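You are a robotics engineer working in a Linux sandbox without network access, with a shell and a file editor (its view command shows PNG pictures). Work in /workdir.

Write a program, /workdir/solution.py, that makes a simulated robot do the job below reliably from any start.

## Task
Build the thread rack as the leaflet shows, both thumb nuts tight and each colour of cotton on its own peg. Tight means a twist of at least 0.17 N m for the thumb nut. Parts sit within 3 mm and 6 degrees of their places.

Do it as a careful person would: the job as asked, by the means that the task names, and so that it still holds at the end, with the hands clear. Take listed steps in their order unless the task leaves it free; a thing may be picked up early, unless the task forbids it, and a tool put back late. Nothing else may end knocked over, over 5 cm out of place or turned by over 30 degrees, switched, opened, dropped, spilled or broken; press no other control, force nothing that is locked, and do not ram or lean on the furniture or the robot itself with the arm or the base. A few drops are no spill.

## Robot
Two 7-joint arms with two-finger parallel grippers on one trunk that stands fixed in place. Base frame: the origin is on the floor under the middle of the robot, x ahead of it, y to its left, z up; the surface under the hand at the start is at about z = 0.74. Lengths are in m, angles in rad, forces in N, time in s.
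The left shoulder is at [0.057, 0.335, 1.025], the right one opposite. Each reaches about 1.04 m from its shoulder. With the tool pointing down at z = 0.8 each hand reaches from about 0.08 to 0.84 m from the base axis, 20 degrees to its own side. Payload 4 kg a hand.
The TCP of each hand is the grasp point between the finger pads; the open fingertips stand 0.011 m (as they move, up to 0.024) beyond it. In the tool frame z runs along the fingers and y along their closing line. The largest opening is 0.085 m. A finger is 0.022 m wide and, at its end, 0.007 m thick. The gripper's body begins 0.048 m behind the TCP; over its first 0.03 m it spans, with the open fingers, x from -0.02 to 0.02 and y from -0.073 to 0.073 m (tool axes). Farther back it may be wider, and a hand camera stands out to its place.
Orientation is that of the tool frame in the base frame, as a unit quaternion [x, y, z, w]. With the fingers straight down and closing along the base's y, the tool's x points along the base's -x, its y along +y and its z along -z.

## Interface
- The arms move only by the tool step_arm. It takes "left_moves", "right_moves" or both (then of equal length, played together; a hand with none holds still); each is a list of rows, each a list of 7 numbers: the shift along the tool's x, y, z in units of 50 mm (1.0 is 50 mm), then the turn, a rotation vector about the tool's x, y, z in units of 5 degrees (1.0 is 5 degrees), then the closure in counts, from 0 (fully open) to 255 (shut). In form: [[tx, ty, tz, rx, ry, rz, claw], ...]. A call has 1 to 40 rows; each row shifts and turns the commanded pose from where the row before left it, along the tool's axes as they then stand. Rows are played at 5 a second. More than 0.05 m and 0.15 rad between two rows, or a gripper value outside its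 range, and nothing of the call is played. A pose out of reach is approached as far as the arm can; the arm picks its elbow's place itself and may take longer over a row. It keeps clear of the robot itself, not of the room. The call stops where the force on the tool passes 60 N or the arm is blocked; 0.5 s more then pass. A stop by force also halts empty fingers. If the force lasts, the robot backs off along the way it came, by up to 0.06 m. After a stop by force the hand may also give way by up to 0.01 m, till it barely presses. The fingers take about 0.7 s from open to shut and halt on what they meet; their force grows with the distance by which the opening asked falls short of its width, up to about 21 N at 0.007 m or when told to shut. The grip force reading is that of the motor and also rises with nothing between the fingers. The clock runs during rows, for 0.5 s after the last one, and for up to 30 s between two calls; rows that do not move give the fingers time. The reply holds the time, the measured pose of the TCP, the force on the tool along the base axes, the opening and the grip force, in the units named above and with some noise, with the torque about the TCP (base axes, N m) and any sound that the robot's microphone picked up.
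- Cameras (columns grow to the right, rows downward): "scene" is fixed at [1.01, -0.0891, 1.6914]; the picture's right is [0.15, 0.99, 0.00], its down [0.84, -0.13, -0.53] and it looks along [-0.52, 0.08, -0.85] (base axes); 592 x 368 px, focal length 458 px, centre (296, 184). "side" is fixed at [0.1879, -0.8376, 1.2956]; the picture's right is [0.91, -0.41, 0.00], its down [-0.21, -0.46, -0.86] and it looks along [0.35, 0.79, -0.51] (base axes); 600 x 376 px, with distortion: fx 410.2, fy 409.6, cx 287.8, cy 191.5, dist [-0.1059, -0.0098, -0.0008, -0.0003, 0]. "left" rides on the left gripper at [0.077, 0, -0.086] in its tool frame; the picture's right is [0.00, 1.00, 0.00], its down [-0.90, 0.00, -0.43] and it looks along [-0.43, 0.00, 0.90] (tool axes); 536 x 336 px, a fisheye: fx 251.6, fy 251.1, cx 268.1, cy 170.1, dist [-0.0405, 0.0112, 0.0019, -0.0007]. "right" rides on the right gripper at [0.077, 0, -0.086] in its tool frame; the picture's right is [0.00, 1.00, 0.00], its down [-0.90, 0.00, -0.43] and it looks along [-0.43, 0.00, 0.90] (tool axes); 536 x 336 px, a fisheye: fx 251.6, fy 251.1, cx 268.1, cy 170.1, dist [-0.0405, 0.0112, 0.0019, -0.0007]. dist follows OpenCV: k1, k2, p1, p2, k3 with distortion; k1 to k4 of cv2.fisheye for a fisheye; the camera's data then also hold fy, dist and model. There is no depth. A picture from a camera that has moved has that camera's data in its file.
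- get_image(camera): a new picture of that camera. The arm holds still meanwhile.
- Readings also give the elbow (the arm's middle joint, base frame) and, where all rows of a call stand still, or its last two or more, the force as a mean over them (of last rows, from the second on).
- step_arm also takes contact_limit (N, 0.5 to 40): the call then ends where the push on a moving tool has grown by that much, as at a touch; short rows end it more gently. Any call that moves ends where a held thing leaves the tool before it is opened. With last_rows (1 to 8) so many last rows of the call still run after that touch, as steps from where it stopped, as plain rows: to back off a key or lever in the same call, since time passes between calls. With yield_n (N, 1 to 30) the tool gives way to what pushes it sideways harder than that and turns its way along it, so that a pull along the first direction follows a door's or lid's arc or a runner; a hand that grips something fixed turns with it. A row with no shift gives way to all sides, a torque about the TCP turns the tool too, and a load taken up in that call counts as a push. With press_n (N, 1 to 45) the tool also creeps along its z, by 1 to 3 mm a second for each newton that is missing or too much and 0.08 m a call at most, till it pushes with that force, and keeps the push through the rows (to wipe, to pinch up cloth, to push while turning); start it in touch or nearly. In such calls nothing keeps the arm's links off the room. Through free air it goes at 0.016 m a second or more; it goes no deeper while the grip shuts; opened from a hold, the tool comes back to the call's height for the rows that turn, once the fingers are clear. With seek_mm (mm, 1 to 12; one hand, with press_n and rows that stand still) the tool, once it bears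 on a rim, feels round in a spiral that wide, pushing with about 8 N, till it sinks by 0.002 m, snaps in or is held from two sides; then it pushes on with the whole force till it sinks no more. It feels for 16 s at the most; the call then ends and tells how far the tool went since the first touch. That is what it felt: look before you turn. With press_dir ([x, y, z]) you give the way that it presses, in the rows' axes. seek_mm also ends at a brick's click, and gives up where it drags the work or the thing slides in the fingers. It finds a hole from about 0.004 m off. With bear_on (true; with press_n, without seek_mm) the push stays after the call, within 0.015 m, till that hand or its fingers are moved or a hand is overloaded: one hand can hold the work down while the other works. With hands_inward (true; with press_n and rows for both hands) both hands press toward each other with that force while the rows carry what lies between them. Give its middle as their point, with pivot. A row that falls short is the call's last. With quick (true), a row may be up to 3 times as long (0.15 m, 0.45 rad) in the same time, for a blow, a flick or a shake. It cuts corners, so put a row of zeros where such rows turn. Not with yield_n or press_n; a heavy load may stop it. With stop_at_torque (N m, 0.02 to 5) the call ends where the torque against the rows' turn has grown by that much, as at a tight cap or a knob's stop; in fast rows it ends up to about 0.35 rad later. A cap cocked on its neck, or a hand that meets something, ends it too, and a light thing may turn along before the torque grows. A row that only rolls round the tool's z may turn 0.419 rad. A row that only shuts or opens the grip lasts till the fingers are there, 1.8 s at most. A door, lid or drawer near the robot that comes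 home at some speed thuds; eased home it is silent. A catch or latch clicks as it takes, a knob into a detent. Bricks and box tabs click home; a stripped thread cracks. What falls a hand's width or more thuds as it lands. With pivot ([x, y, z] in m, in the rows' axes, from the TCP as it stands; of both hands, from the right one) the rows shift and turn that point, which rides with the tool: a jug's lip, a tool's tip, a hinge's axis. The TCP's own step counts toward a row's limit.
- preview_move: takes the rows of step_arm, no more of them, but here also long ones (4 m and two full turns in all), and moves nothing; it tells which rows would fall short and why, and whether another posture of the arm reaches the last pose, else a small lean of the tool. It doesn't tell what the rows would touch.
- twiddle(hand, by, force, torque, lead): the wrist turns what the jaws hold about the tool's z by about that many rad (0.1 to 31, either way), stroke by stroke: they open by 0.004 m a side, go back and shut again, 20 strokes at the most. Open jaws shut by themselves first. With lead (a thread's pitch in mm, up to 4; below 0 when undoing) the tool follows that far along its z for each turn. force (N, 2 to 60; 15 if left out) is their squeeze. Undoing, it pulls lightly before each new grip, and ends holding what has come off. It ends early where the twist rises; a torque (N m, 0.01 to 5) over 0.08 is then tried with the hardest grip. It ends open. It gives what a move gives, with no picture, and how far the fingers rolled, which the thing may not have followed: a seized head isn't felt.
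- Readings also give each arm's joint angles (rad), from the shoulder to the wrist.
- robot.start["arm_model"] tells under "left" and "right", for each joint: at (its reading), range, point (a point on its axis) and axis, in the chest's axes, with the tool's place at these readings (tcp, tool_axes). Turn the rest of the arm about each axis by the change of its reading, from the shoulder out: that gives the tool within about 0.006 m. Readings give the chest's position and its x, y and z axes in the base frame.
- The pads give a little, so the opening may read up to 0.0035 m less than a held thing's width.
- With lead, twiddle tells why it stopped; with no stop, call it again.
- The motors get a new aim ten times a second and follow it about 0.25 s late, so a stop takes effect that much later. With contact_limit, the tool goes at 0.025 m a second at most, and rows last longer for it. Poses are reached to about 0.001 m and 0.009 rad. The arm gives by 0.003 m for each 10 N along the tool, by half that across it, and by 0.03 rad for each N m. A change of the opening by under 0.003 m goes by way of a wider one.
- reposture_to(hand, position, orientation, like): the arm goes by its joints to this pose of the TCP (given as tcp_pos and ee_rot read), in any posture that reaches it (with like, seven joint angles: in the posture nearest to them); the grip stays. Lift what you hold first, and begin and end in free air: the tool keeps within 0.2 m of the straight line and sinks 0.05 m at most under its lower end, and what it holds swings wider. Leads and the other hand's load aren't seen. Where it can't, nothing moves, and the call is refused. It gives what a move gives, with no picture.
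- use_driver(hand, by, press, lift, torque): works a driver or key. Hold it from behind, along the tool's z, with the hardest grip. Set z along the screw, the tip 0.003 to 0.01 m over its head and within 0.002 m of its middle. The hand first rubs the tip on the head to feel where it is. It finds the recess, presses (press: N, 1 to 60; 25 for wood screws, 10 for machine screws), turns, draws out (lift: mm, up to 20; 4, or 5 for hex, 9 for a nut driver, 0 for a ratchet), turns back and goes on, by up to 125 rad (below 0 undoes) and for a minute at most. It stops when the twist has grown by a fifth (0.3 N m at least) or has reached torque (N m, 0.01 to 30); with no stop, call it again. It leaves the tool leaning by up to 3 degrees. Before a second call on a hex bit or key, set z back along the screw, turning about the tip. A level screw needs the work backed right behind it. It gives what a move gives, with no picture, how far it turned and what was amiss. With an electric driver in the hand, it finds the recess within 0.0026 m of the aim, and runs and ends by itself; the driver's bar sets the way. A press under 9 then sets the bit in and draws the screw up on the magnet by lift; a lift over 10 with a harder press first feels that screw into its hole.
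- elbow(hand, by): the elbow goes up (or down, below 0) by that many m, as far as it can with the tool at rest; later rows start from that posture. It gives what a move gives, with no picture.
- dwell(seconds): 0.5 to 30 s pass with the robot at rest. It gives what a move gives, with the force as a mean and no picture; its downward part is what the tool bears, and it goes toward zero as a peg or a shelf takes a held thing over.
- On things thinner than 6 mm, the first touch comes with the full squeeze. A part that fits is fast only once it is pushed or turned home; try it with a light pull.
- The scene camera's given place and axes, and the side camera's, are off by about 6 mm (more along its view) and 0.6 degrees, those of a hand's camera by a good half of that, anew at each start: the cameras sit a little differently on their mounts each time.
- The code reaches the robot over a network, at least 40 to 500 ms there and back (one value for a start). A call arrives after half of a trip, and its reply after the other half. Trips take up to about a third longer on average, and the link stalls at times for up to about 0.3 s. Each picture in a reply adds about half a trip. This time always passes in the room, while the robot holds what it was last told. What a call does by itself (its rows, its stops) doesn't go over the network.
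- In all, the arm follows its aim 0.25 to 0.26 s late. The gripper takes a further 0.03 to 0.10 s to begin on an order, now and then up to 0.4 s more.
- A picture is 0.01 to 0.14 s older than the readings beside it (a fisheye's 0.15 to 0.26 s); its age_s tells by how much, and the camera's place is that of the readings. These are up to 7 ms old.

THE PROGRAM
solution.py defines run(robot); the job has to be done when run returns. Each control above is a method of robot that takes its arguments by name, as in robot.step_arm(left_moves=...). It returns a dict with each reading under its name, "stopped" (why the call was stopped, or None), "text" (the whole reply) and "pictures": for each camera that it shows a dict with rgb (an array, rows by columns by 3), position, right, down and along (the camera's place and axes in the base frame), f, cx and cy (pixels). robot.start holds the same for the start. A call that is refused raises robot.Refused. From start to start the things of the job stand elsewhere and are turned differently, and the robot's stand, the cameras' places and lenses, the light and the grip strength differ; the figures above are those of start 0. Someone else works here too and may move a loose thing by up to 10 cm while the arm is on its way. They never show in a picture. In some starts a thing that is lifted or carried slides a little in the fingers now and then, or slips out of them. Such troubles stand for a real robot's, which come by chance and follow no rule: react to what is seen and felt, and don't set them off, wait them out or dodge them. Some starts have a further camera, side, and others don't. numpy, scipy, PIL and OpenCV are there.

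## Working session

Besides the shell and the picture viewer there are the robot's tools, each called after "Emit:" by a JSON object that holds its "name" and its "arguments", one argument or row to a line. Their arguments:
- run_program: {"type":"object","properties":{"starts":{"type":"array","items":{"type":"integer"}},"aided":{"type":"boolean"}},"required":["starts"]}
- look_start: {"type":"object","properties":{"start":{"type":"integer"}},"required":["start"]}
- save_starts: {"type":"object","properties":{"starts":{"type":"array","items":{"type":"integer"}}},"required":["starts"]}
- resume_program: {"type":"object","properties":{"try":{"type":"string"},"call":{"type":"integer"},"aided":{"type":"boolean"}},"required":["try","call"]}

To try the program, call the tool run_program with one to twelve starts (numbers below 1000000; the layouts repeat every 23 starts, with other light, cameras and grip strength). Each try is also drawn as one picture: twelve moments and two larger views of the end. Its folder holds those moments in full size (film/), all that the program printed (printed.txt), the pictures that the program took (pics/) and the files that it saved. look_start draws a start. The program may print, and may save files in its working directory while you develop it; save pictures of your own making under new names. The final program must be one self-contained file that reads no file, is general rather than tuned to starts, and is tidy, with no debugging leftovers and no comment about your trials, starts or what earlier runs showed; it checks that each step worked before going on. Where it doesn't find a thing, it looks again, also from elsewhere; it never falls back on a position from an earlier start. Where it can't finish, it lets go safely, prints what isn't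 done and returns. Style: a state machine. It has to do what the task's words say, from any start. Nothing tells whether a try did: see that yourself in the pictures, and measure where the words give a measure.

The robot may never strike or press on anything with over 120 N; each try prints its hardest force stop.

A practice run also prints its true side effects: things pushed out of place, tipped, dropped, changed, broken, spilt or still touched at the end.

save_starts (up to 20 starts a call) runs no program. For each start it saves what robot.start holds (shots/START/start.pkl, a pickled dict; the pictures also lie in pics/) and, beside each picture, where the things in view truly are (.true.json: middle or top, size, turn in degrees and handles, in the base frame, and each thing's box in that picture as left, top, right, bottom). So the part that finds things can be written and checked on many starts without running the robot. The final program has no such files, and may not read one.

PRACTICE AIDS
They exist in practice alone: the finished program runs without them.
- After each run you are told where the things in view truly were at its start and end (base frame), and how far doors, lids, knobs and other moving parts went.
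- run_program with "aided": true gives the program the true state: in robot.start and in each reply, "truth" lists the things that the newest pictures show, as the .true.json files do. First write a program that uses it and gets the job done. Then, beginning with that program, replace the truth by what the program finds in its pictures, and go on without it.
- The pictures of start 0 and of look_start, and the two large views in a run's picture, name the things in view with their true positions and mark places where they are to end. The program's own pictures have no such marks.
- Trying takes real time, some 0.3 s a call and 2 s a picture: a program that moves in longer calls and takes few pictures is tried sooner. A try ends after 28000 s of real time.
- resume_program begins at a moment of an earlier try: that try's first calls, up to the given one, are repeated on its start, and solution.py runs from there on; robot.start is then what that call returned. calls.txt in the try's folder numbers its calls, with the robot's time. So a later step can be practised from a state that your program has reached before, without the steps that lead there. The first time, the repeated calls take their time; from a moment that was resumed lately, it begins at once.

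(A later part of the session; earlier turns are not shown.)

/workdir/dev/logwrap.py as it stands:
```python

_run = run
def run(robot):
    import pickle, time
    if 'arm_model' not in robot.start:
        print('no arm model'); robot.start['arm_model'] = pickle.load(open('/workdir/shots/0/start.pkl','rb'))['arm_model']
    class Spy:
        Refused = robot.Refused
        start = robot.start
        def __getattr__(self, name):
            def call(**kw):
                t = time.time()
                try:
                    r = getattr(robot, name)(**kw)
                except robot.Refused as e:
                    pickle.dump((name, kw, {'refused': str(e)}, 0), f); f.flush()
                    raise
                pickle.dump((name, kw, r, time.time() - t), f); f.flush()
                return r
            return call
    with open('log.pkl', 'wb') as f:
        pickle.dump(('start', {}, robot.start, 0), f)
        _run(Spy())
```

View /workdir/v/a.png

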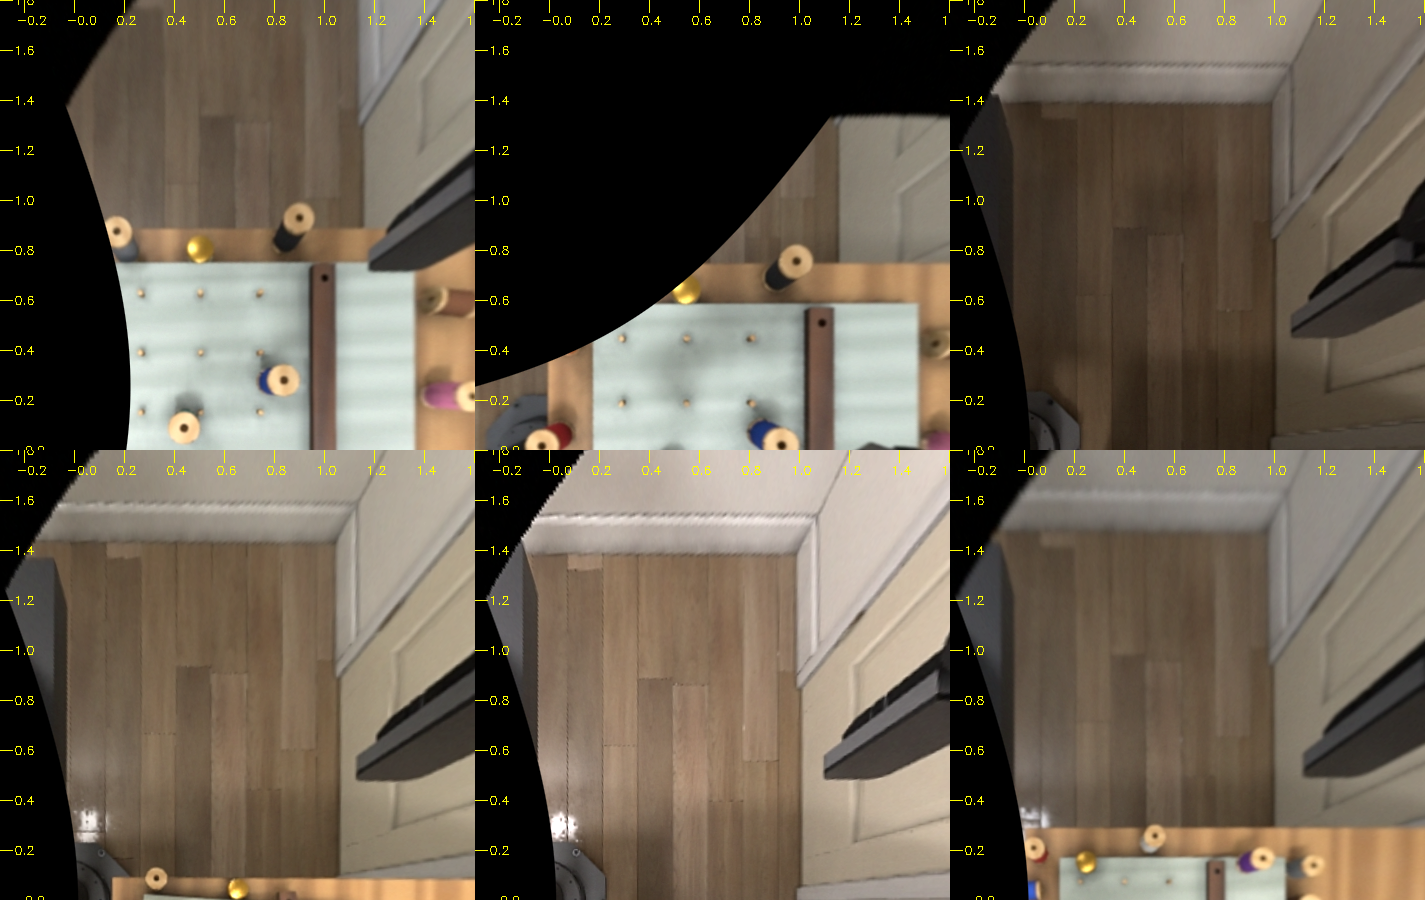

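```bash
cd /workdir && ls -la . src dev && cat build.py
```

```text
.:
total 76
drwxr-xr-x  9 agent agent  4096 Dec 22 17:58 .
drwxr-xr-x 22 root  root   4096 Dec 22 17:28 ..
-rw-r--r--  1 agent agent   496 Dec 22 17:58 build.py
drwxr-xr-x  2 agent agent  4096 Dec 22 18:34 dev
-rw-r--r--  1 agent agent   509 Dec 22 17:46 mont.py
drwxr-xr-x  2 agent agent  4096 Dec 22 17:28 pics
drwxr-xr-x 13 agent agent  4096 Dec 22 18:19 runs
drwxr-xr-x 25 agent agent  4096 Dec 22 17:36 shots
-rw-r--r--  1 agent agent 14402 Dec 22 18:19 solution.py
drwxr-xr-x  2 agent agent  4096 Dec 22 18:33 src
drwxr-xr-x  3 agent agent  4096 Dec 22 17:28 start0
-rw-r--r--  1 agent agent   337 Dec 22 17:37 truth.py
-rw-r--r--  1 agent agent   242 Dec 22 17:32 up.py
drwxr-xr-x  2 agent agent  4096 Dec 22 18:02 v

dev:
total 17260
drwxr-xr-x 2 agent agent     4096 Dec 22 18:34 .
drwxr-xr-x 9 agent agent     4096 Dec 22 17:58 ..
-rw-r--r-- 1 agent agent     1956 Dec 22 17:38 base0.py
-rw-r--r-- 1 agent agent     2931 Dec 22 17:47 calib_test.py
-rw-r--r-- 1 agent agent      863 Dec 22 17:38 cam.py
-rw-r--r-- 1 agent agent     1096 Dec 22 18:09 common_t.py
-rw-r--r-- 1 agent agent      225 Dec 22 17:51 logs.py
-rw-r--r-- 1 agent agent      844 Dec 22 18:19 logwrap.py
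-rw-r--r-- 1 agent agent     1234 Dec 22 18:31 o1.txt
-rw-r--r-- 1 agent agent      556 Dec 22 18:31 o2.txt
-rw-r--r-- 1 agent agent      559 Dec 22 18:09 q1.py
-rw-r--r-- 1 agent agent     1002 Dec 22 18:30 q2.py
-rw-r--r-- 1 agent agent     2532 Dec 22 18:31 q3.py
-rw-r--r-- 1 agent agent     1399 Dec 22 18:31 q4.py
-rw-r--r-- 1 agent agent      878 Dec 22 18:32 q5.py
-rw-r--r-- 1 agent agent      742 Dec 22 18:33 q6.py
-rw-r--r-- 1 agent agent      975 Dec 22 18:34 q7.py
-rw-r--r-- 1 agent agent     1827 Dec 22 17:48 rect.py
-rw-r--r-- 1 agent agent 17535669 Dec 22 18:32 s0.pkl
-rw-r--r-- 1 agent agent    39944 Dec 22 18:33 sol.py
-rw-r--r-- 1 agent agent     1628 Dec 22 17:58 t1.py
-rw-r--r-- 1 agent agent     2237 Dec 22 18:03 t2.py
-rw-r--r-- 1 agent agent     2090 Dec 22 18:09 t3.py
-rw-r--r-- 1 agent agent     1761 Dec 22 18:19 t4.py
-rw-r--r-- 1 agent agent     2763 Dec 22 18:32 vt.py

src:
total 56
drwxr-xr-x 2 agent agent 4096 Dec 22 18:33 .
drwxr-xr-x 9 agent agent 4096 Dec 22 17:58 ..
-rw-r--r-- 1 agent agent 2602 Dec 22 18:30 00_head.py
-rw-r--r-- 1 agent agent 6503 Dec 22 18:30 10_solids.py
-rw-r--r-- 1 agent agent 7125 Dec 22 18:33 20_parts.py
-rw-r--r-- 1 agent agent 9665 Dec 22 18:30 30_vision.py
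-rw-r--r-- 1 agent agent 5935 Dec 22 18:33 32_search.py
-rw-r--r-- 1 agent agent 8114 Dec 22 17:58 40_arm.py
import sys,glob,re
# build.py [test file] [--log] : concatenates src into solution.py
args=[a for a in sys.argv[1:] if not a.startswith('--')]
src=''.join(open(f).read() for f in sorted(glob.glob('/workdir/src/*.py')))
open('/workdir/dev/sol.py','w').write(src)
for a in args: src+='\n'+open(a).read()
if '--log' in sys.argv: src+=open('/workdir/dev/logwrap.py').read()
if '--nosol' not in sys.argv: open('/workdir/solution.py','w').write(src.rstrip('\n')+'\n')
compile(src,'solution.py','exec')
```

```bash
cd /workdir && cat src/00_head.py src/10_solids.py src/20_parts.py
```

```text
"""Builds the thread rack of the leaflet with two arms.

The hand cameras are calibrated on the holes of the kit, every part is found by fitting its
model to the edges in the pictures, and every grasp is chosen for reach and clearance.
A state machine (class Job) takes the leaflet's steps in order and checks each one.
"""
import functools
import itertools
import re
from dataclasses import dataclass, field

import cv2
import numpy as np
from scipy import ndimage
from scipy.optimize import least_squares, linear_sum_assignment
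from scipy.spatial.transform import Rotation

cv2.setNumThreads(1)

MM = 0.001
X, Y, Z = np.eye(3)


class Trouble(Exception):
    """A step did not work out; the state machine decides how to go on."""


# ---------------------------------------------------------------- geometry

def unit(v):
    v = np.asarray(v, float)
    return v / np.maximum(np.linalg.norm(v, axis=-1, keepdims=True), 1e-12)


def frame(origin=(0, 0, 0), axes=None):
    pose = np.eye(4)
    pose[:3, 3] = origin
    if axes is not None:
        pose[:3, :3] = axes
    return pose


def turn(vector):
    return frame(axes=cv2.Rodrigues(np.asarray(vector, float))[0])


def frame_zx(origin, z, x):
    """The pose with this z axis whose x axis is nearest to x."""
    z = unit(z)
    y = unit(np.cross(z, x))
    return frame(origin, np.column_stack([np.cross(y, z), y, z]))


def level_frame(origin, yaw):
    return frame(origin) @ turn(yaw * Z)


def inverse(pose):
    return frame(-pose[:3, :3].T @ pose[:3, 3], pose[:3, :3].T)


def apply(pose, points):
    return np.asarray(points) @ pose[:3, :3].T + pose[:3, 3]


def shifted(pose, by):
    return frame(pose[:3, 3] + by, pose[:3, :3])


def rotation_vector(pose):
    return Rotation.from_matrix(pose[:3, :3]).as_rotvec()


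def gap(a, b):
    """Distance and angle between two poses."""
    cosine = (np.trace(a[:3, :3].T @ b[:3, :3]) - 1) / 2
    return np.linalg.norm(a[:3, 3] - b[:3, 3]), np.arccos(np.clip(cosine, -1, 1))


def between(a, b, share):
    pose = a @ turn(share * rotation_vector(inverse(a) @ b))
    pose[:3, 3] = a[:3, 3] + share * (b[:3, 3] - a[:3, 3])
    return pose


def heading(angle):
    return np.array([np.cos(angle), np.sin(angle), 0.0])


def yaw_of(pose):
    return np.arctan2(pose[1, 0], pose[0, 0])


def tilt_of(pose):
    return np.arccos(np.clip(pose[2, 2], -1, 1))


def wrapped(angle):
    return (angle + np.pi) % (2 * np.pi) - np.pi


def across(direction):
    """Some unit vector at right angles to the direction."""
    return unit(np.cross(direction, X if abs(direction[0]) < 0.8 else Y))


# ---------------------------------------------------------------- solids

@dataclass
class Solid:
    """A box, or a cylinder along its own z."""
    pose: np.ndarray
    half: np.ndarray
    round: bool = False

    def moved(self, pose):
        return Solid(pose @ self.pose, self.half, self.round)

    def corners(self):
        if self.round:
            ring = [heading(angle) for angle in np.arange(12) * np.pi / 6]
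            return apply(self.pose, [(point + end * Z) * self.half for point in ring for end in (-1, 1)])
        return apply(self.pose, np.array(list(itertools.product((-1, 1), repeat=3))) * self.half)

    def balls(self):
        """Balls (x, y, z, radius) that fill it, and its corners as balls of no size."""
        radius = self.half.min()
        spans = [np.linspace(radius - half, half - radius, 1 + int(np.ceil(1.2 * (half - radius) / radius - 0.05)))
                 for half in self.half]
        centres = apply(self.pose, list(itertools.product(*spans)))
        corners = self.corners()[:0 if self.round and radius < 4 * MM else None]
        return np.vstack([np.c_[centres, np.full(len(centres), radius)], np.c_[corners, np.zeros(len(corners))]])


def box(xs, ys, zs):
    """A box from its ranges in millimetres."""
    ranges = np.sort(np.array([xs, ys, zs], float), axis=1) * MM
    return Solid(frame(ranges.mean(axis=1)), (ranges[:, 1] - ranges[:, 0]) / 2)


def rod(x, y, zs, diameter):
    """An upright cylinder, in millimetres."""
    radius = diameter / 2
    solid = box((x - radius, x + radius), (y - radius, y + radius), zs)
    return Solid(solid.pose, solid.half, True)


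def strut(start, end, width, thickness):
    """A link between two points (y, z), in millimetres."""
    start, end = np.r_[0, start] * MM, np.r_[0, end] * MM
    half = np.array([width * MM, thickness * MM, np.linalg.norm(end - start) + thickness * MM]) / 2
    return Solid(frame_zx((start + end) / 2, end - start, X), half)


class Solids:
    """Many solids, for questions of distance and of sight."""

    def __init__(self, solids):
        self.axes = np.array([solid.pose[:3, :3] for solid in solids]).reshape(-1, 3, 3)
        self.centres = np.array([solid.pose[:3, 3] for solid in solids]).reshape(-1, 3)
        self.half = np.array([solid.half for solid in solids]).reshape(-1, 3)
        self.round = np.array([solid.round for solid in solids], bool)
        self.extent = np.einsum("nij,nj->ni", np.abs(self.axes), self.half)

    def distance(self, balls, within=0.04):
        """The gap between each ball (x, y, z, radius) and the nearest solid, up to a limit."""
        result = np.full(len(balls), within)
        low, high = balls[:, :3] - balls[:, 3:] - within, balls[:, :3] + balls[:, 3:] + within
        near = np.all((self.centres + self.extent > low.min(0)) & (self.centres - self.extent < high.max(0)), axis=1)
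        order = np.argsort(low[:, 2])
        low, high = low[order].T.copy(), high[order].T.copy()
        for index in np.flatnonzero(near):
            least, most = self.centres[index] - self.extent[index], self.centres[index] + self.extent[index]
            end = np.searchsorted(low[2], most[2])
            close = order[:end][(low[0, :end] < most[0]) & (high[0, :end] > least[0])
                                & (low[1, :end] < most[1]) & (high[1, :end] > least[1])]
            if not len(close):
                continue
            local = (balls[close, :3] - self.centres[index]) @ self.axes[index]
            beyond = np.abs(local) - self.half[index]
            if self.round[index]:
                beyond = np.c_[np.hypot(local[:, 0], local[:, 1]) - self.half[index, 0], beyond[:, 2]]
            signed = np.linalg.norm(np.maximum(beyond, 0), axis=1) + np.minimum(beyond.max(axis=1), 0)
            result[close] = np.minimum(result[close], signed - balls[close, 3])
        return result

    def hide(self, eye, points, grow=-0.15 * MM):
        """Which points cannot be seen from the eye."""
        rays, towards = unit(points - eye), self.centres - eye
        ranges = np.linalg.norm(points - eye, axis=1)
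        along = rays @ towards.T
        size = np.linalg.norm(self.half, axis=1) + 2 * max(grow, 0)
        ray, solid = np.nonzero((np.sum(towards ** 2, axis=1) - along ** 2 < size ** 2)
                                & (along - size < ranges[:, None]))
        start = np.einsum("ni,nij->nj", -towards, self.axes)[solid]
        step = np.einsum("ni,nij->nj", rays[ray], self.axes[solid]) + 1e-12
        half = self.half[solid] + grow
        first, second = (-half - start) / step, (half - start) / step
        enter, leave = np.minimum(first, second).max(axis=1), np.maximum(first, second).min(axis=1)
        flat = np.sum(step[:, :2] ** 2, axis=1)
        middle = -np.sum(start[:, :2] * step[:, :2], axis=1) / flat
        chord = middle ** 2 - (np.sum(start[:, :2] ** 2, axis=1) - half[:, 0] ** 2) / flat
        chord = np.where(self.round[solid], np.sign(chord) * np.sqrt(np.abs(chord)), np.inf)
        enter, leave = np.maximum(enter, middle - chord), np.minimum(leave, middle + chord)
        hidden = np.zeros(len(points), bool)
        hidden[ray[(enter < leave) & (leave > 0) & (enter < ranges[ray])]] = True
        return hidden


def as_balls(points):
    return np.c_[points, np.zeros(len(points))]


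# ---------------------------------------------------------------- the hand

def fingertip(opening):
    """How far the fingertips stand beyond the tool's point."""
    return np.sqrt(0.05715 ** 2 - (opening / 2 - 0.0049) ** 2) - 0.0324


def finger_solids(opening):
    half, tip = opening / 2 / MM, fingertip(opening) / MM
    knuckle = (58 + 0.1 * half, -64 - 0.55 * half)
    finger = [box((-11, 11), (half, half + 7.5), (tip - 38, tip)),
              box((-14, 14), (half, half + 14), (tip - 50, tip - 36)),
              strut((half + 8, tip - 47), (half + 24, tip - 51), 28, 14),
              strut((half + 24, tip - 51), knuckle, 24, 14),
              strut((half + 8, tip - 47), (13, -78), 39, 14)]
    return finger + [solid.moved(turn(np.pi * Z)) for solid in finger]


PALM = [box((-16, 16), (-40, 40), (-100, -58))]
HOUSING = [rod(0, 0, (-300, -95), 78), box((-56, -30), (-20, 20), (-120, -84)),
           box((65, 100), (-15, 15), (-114, -82)), box((35, 80), (-45, 45), (-170, -128))]


@functools.lru_cache(maxsize=None)
def hand_balls(millimetres):
    return np.vstack([solid.balls() for solid in finger_solids(millimetres * MM) + PALM + HOUSING])


# ---------------------------------------------------------------- the kit

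class Shape:
    """A kind of thing: its solids, the edges that it shows and the ways in which it can lie."""

    def __init__(self, name, solids, holes=(), spacing=6, turns=1, two_ended=False):
        self.name, self.solids, self.turns = name, solids, turns
        self.body = Solids(solids)
        self.corners = np.vstack([solid.corners() for solid in solids])
        self.middle = (self.corners.min(axis=0) + self.corners.max(axis=0)) / 2
        self.size = np.linalg.norm(self.corners - self.middle, axis=1).max()
        self.symmetries = [turn(2 * np.pi * index / turns * Z) for index in range(turns)]
        if two_ended:
            flip = frame(self.middle) @ turn(np.pi * X) @ frame(-self.middle)
            self.symmetries += [flip @ symmetry for symmetry in self.symmetries]
        edges, flanks = [], []
        for solid in solids:
            if solid.round:
                edges += [self.rim(solid.pose[:3, 3] + end * solid.half * Z, solid.half[0]) for end in (-1, 1)]
                flanks += [[*(solid.pose[:3, 3] + height * Z), solid.half[0], side] for side in (-1, 1)
                           for height in self.spread(solid.half[2], min(spacing, 4) * MM)]
            else:
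                edges += self.box_edges(solid, spacing * MM)
        edges = np.vstack(edges)
        holes = [self.rim(np.array(hole[:3]) * MM, hole[3] / 2 * MM) for hole in holes]
        self.edges = np.vstack([edges[self.is_crease(edges)], *holes])
        self.flanks = np.array(flanks).reshape(-1, 5)

    def balls(self):
        return np.vstack([solid.balls() for solid in self.solids])

    @staticmethod
    def spread(half, spacing):
        count = max(1, int(round(2 * half / spacing)))
        return (np.arange(count) + 0.5) / count * 2 * half - half

    @staticmethod
    def rim(centre, radius):
        """Rows of point, direction and outward normal round a level circle."""
        count = 12 if radius < 5 * MM else 24
        outward = np.array([heading(angle) for angle in (np.arange(count) + 0.5) * 2 * np.pi / count])
        return np.c_[centre + radius * outward, np.cross(Z, outward), outward]

    def box_edges(self, solid, spacing):
        edges = []
        for along, first, second in ((X, Y, Z), (Y, Z, X), (Z, X, Y)):
            if along @ solid.half < 1.5 * MM:
                continue
            for one, other in itertools.product((-1, 1), repeat=2):
                corner = solid.pose[:3, 3] + (one * first + other * second) * solid.half
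                edges.append([[*(corner + at * along), *along, *first]
                              for at in self.spread(along @ solid.half, spacing)])
        return edges

    def is_crease(self, edges):
        """True edges have one or three of the four quarters round them filled."""
        points, normal = edges[:, :3], edges[:, 6:]
        other = np.cross(edges[:, 3:6], normal)
        filled = sum(self.body.distance(as_balls(points + 0.1 * MM * (a * normal + b * other))) < 0
                     for a, b in itertools.product((-1, 1), repeat=2))
        return filled % 2 == 1

    def outline(self, eye):
        """Points and directions of the edges and outlines that show from the eye, in own axes."""
        axis, radius, side = self.flanks[:, :3], self.flanks[:, 3:4], self.flanks[:, 4:]
        towards = (eye - axis) * [1, 1, 0]
        share = radius / np.maximum(np.linalg.norm(towards, axis=1, keepdims=True), 1e-9)
        sideways = side * np.sqrt(np.maximum(1 - share ** 2, 0)) * np.cross(Z, unit(towards))
        flanks = (axis + radius * (share * unit(towards) + sideways))[share[:, 0] < 0.5]
        points = np.vstack([self.edges[:, :3], flanks])
        directions = np.vstack([self.edges[:, 3:6], np.tile(Z, (len(flanks), 1))])
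        shown = ~self.body.hide(eye, points)
        return points[shown], directions[shown]

    def resting(self, pose, level):
        """The pose moved up or down until the lowest point is at this level."""
        return shifted(pose, (level - apply(pose, self.corners)[:, 2].min()) * Z)


@dataclass(eq=False)
class Thing:
    shape: Shape
    pose: np.ndarray
    score: float = 0.0
    colour: str = ""
    placed: bool = False

    @property
    def centre(self):
        return apply(self.pose, self.shape.middle)

    @property
    def solids(self):
        return [solid.moved(self.pose) for solid in self.shape.solids]

    def __str__(self):
        return f"{self.colour} {self.shape.name}".strip()


TABLE, BOARD_HEIGHT = 0.74, 16 * MM
STEPS = ((-65.7, 30), (-13.7, 58), (38.3, 86))
PEGS = (-66, -22, 22, 66)
SLOT_X, SLOT_FLOOR, SLOT_TOP = 100, 12, 22
STUD_Y, POST_TOP, STUD_TOP = 78, 160, 181
RAIL_TOP, PEG_TOP, DOWEL, BAR_TOP = 12, 31, 15, 10

BASE = Shape("base", [
    box((-120, 120), (-100, 100), (0, SLOT_FLOOR)), box((-94.5, 94.5), (-100, 100), (SLOT_FLOOR, SLOT_TOP)),
    *[box((s * 105.5, s * 120), (-100, 100), (SLOT_FLOOR, SLOT_TOP)) for s in (-1, 1)],
    *[box((s * 94.5, s * 105.5), (t * 90.5, t * 100), (SLOT_FLOOR, SLOT_TOP)) for s in (-1, 1) for t in (-1, 1)],
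    box((-85, 85), (-60, 90), (SLOT_TOP, 26)), box((-35, 35), (-98, -84), (SLOT_TOP, 22.6))], spacing=9)
BOARD = Shape("board", [box((-150, 150), (-120, 120), (0, 16))], spacing=10, turns=2)
SIDE = Shape("side", [
    *[box((-5, 5), span, (0, top)) for span, (_, top) in zip(((-90, -39.7), (-39.7, 12.3), (12.3, 66)), STEPS)],
    box((-5, 5), (66, 90), (0, POST_TOP)),
    *[rod(0, y, (top, top + DOWEL), 5.2) for y, top in STEPS], rod(0, STUD_Y, (POST_TOP, STUD_TOP), 6)])
RAIL = Shape("rail", [box((-110, 110), (-17, 17), (0, RAIL_TOP)), *[rod(x, 0, (RAIL_TOP, PEG_TOP), 5.6) for x in PEGS]],
             holes=[(x, 0, z, 7) for x in (-SLOT_X, SLOT_X) for z in (0, RAIL_TOP)], spacing=7, turns=2)
BAR = Shape("tie bar", [box((-114, 114), (-11, 11), (0, BAR_TOP))],
            holes=[(x, 0, z, 6.8) for x in (-SLOT_X, SLOT_X) for z in (0, BAR_TOP)], turns=2, two_ended=True)
REEL = Shape("reel", [rod(0, 0, (0, 3), 26), rod(0, 0, (3, 37), 25.6), rod(0, 0, (37, 40), 26)],
             holes=[(0, 0, z, 7) for z in (0, 40)], turns=24, two_ended=True)
NUT = Shape("thumb nut", [rod(0, 0, (0, 5), 17), rod(0, 0, (5, 15), 26.2)], holes=[(0, 0, 0, 6.5)], turns=24)
LEAFLET = Shape("leaflet", [box((-213, 213), (0, 300), (-1, 0))], spacing=12)


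def lying(shape, *ways):
    """Poses from (turn about x, turn about y, height of the lowest point), in degrees and millimetres."""
    return [shape.resting(turn(np.radians(pitch) * Y) @ turn(np.radians(roll) * X), TABLE + height * MM)
            for roll, pitch, height in ways]


FLAT = ((0, 0, 0), (0, 0, 16))
RESTS = {
    BASE: lying(BASE, FLAT[0]),
    BOARD: lying(BOARD, FLAT[0]),
    LEAFLET: lying(LEAFLET, (60, 0, 0)),
    SIDE: lying(SIDE, (0, 0, 6)),
    RAIL: lying(RAIL, *FLAT, (0, 6, 0), (14, 0, 0), (28, 0, 0), (12, 5, 0), (-12, 5, 0)),
    BAR: lying(BAR, *FLAT, (0, 6, 0)),
    REEL: lying(REEL, *FLAT, (90, 0, 0), (90, 0, 16), (55, 0, 0)),
    NUT: lying(NUT, *FLAT, (180, 0, 0), (180, 0, 16)),
}
```

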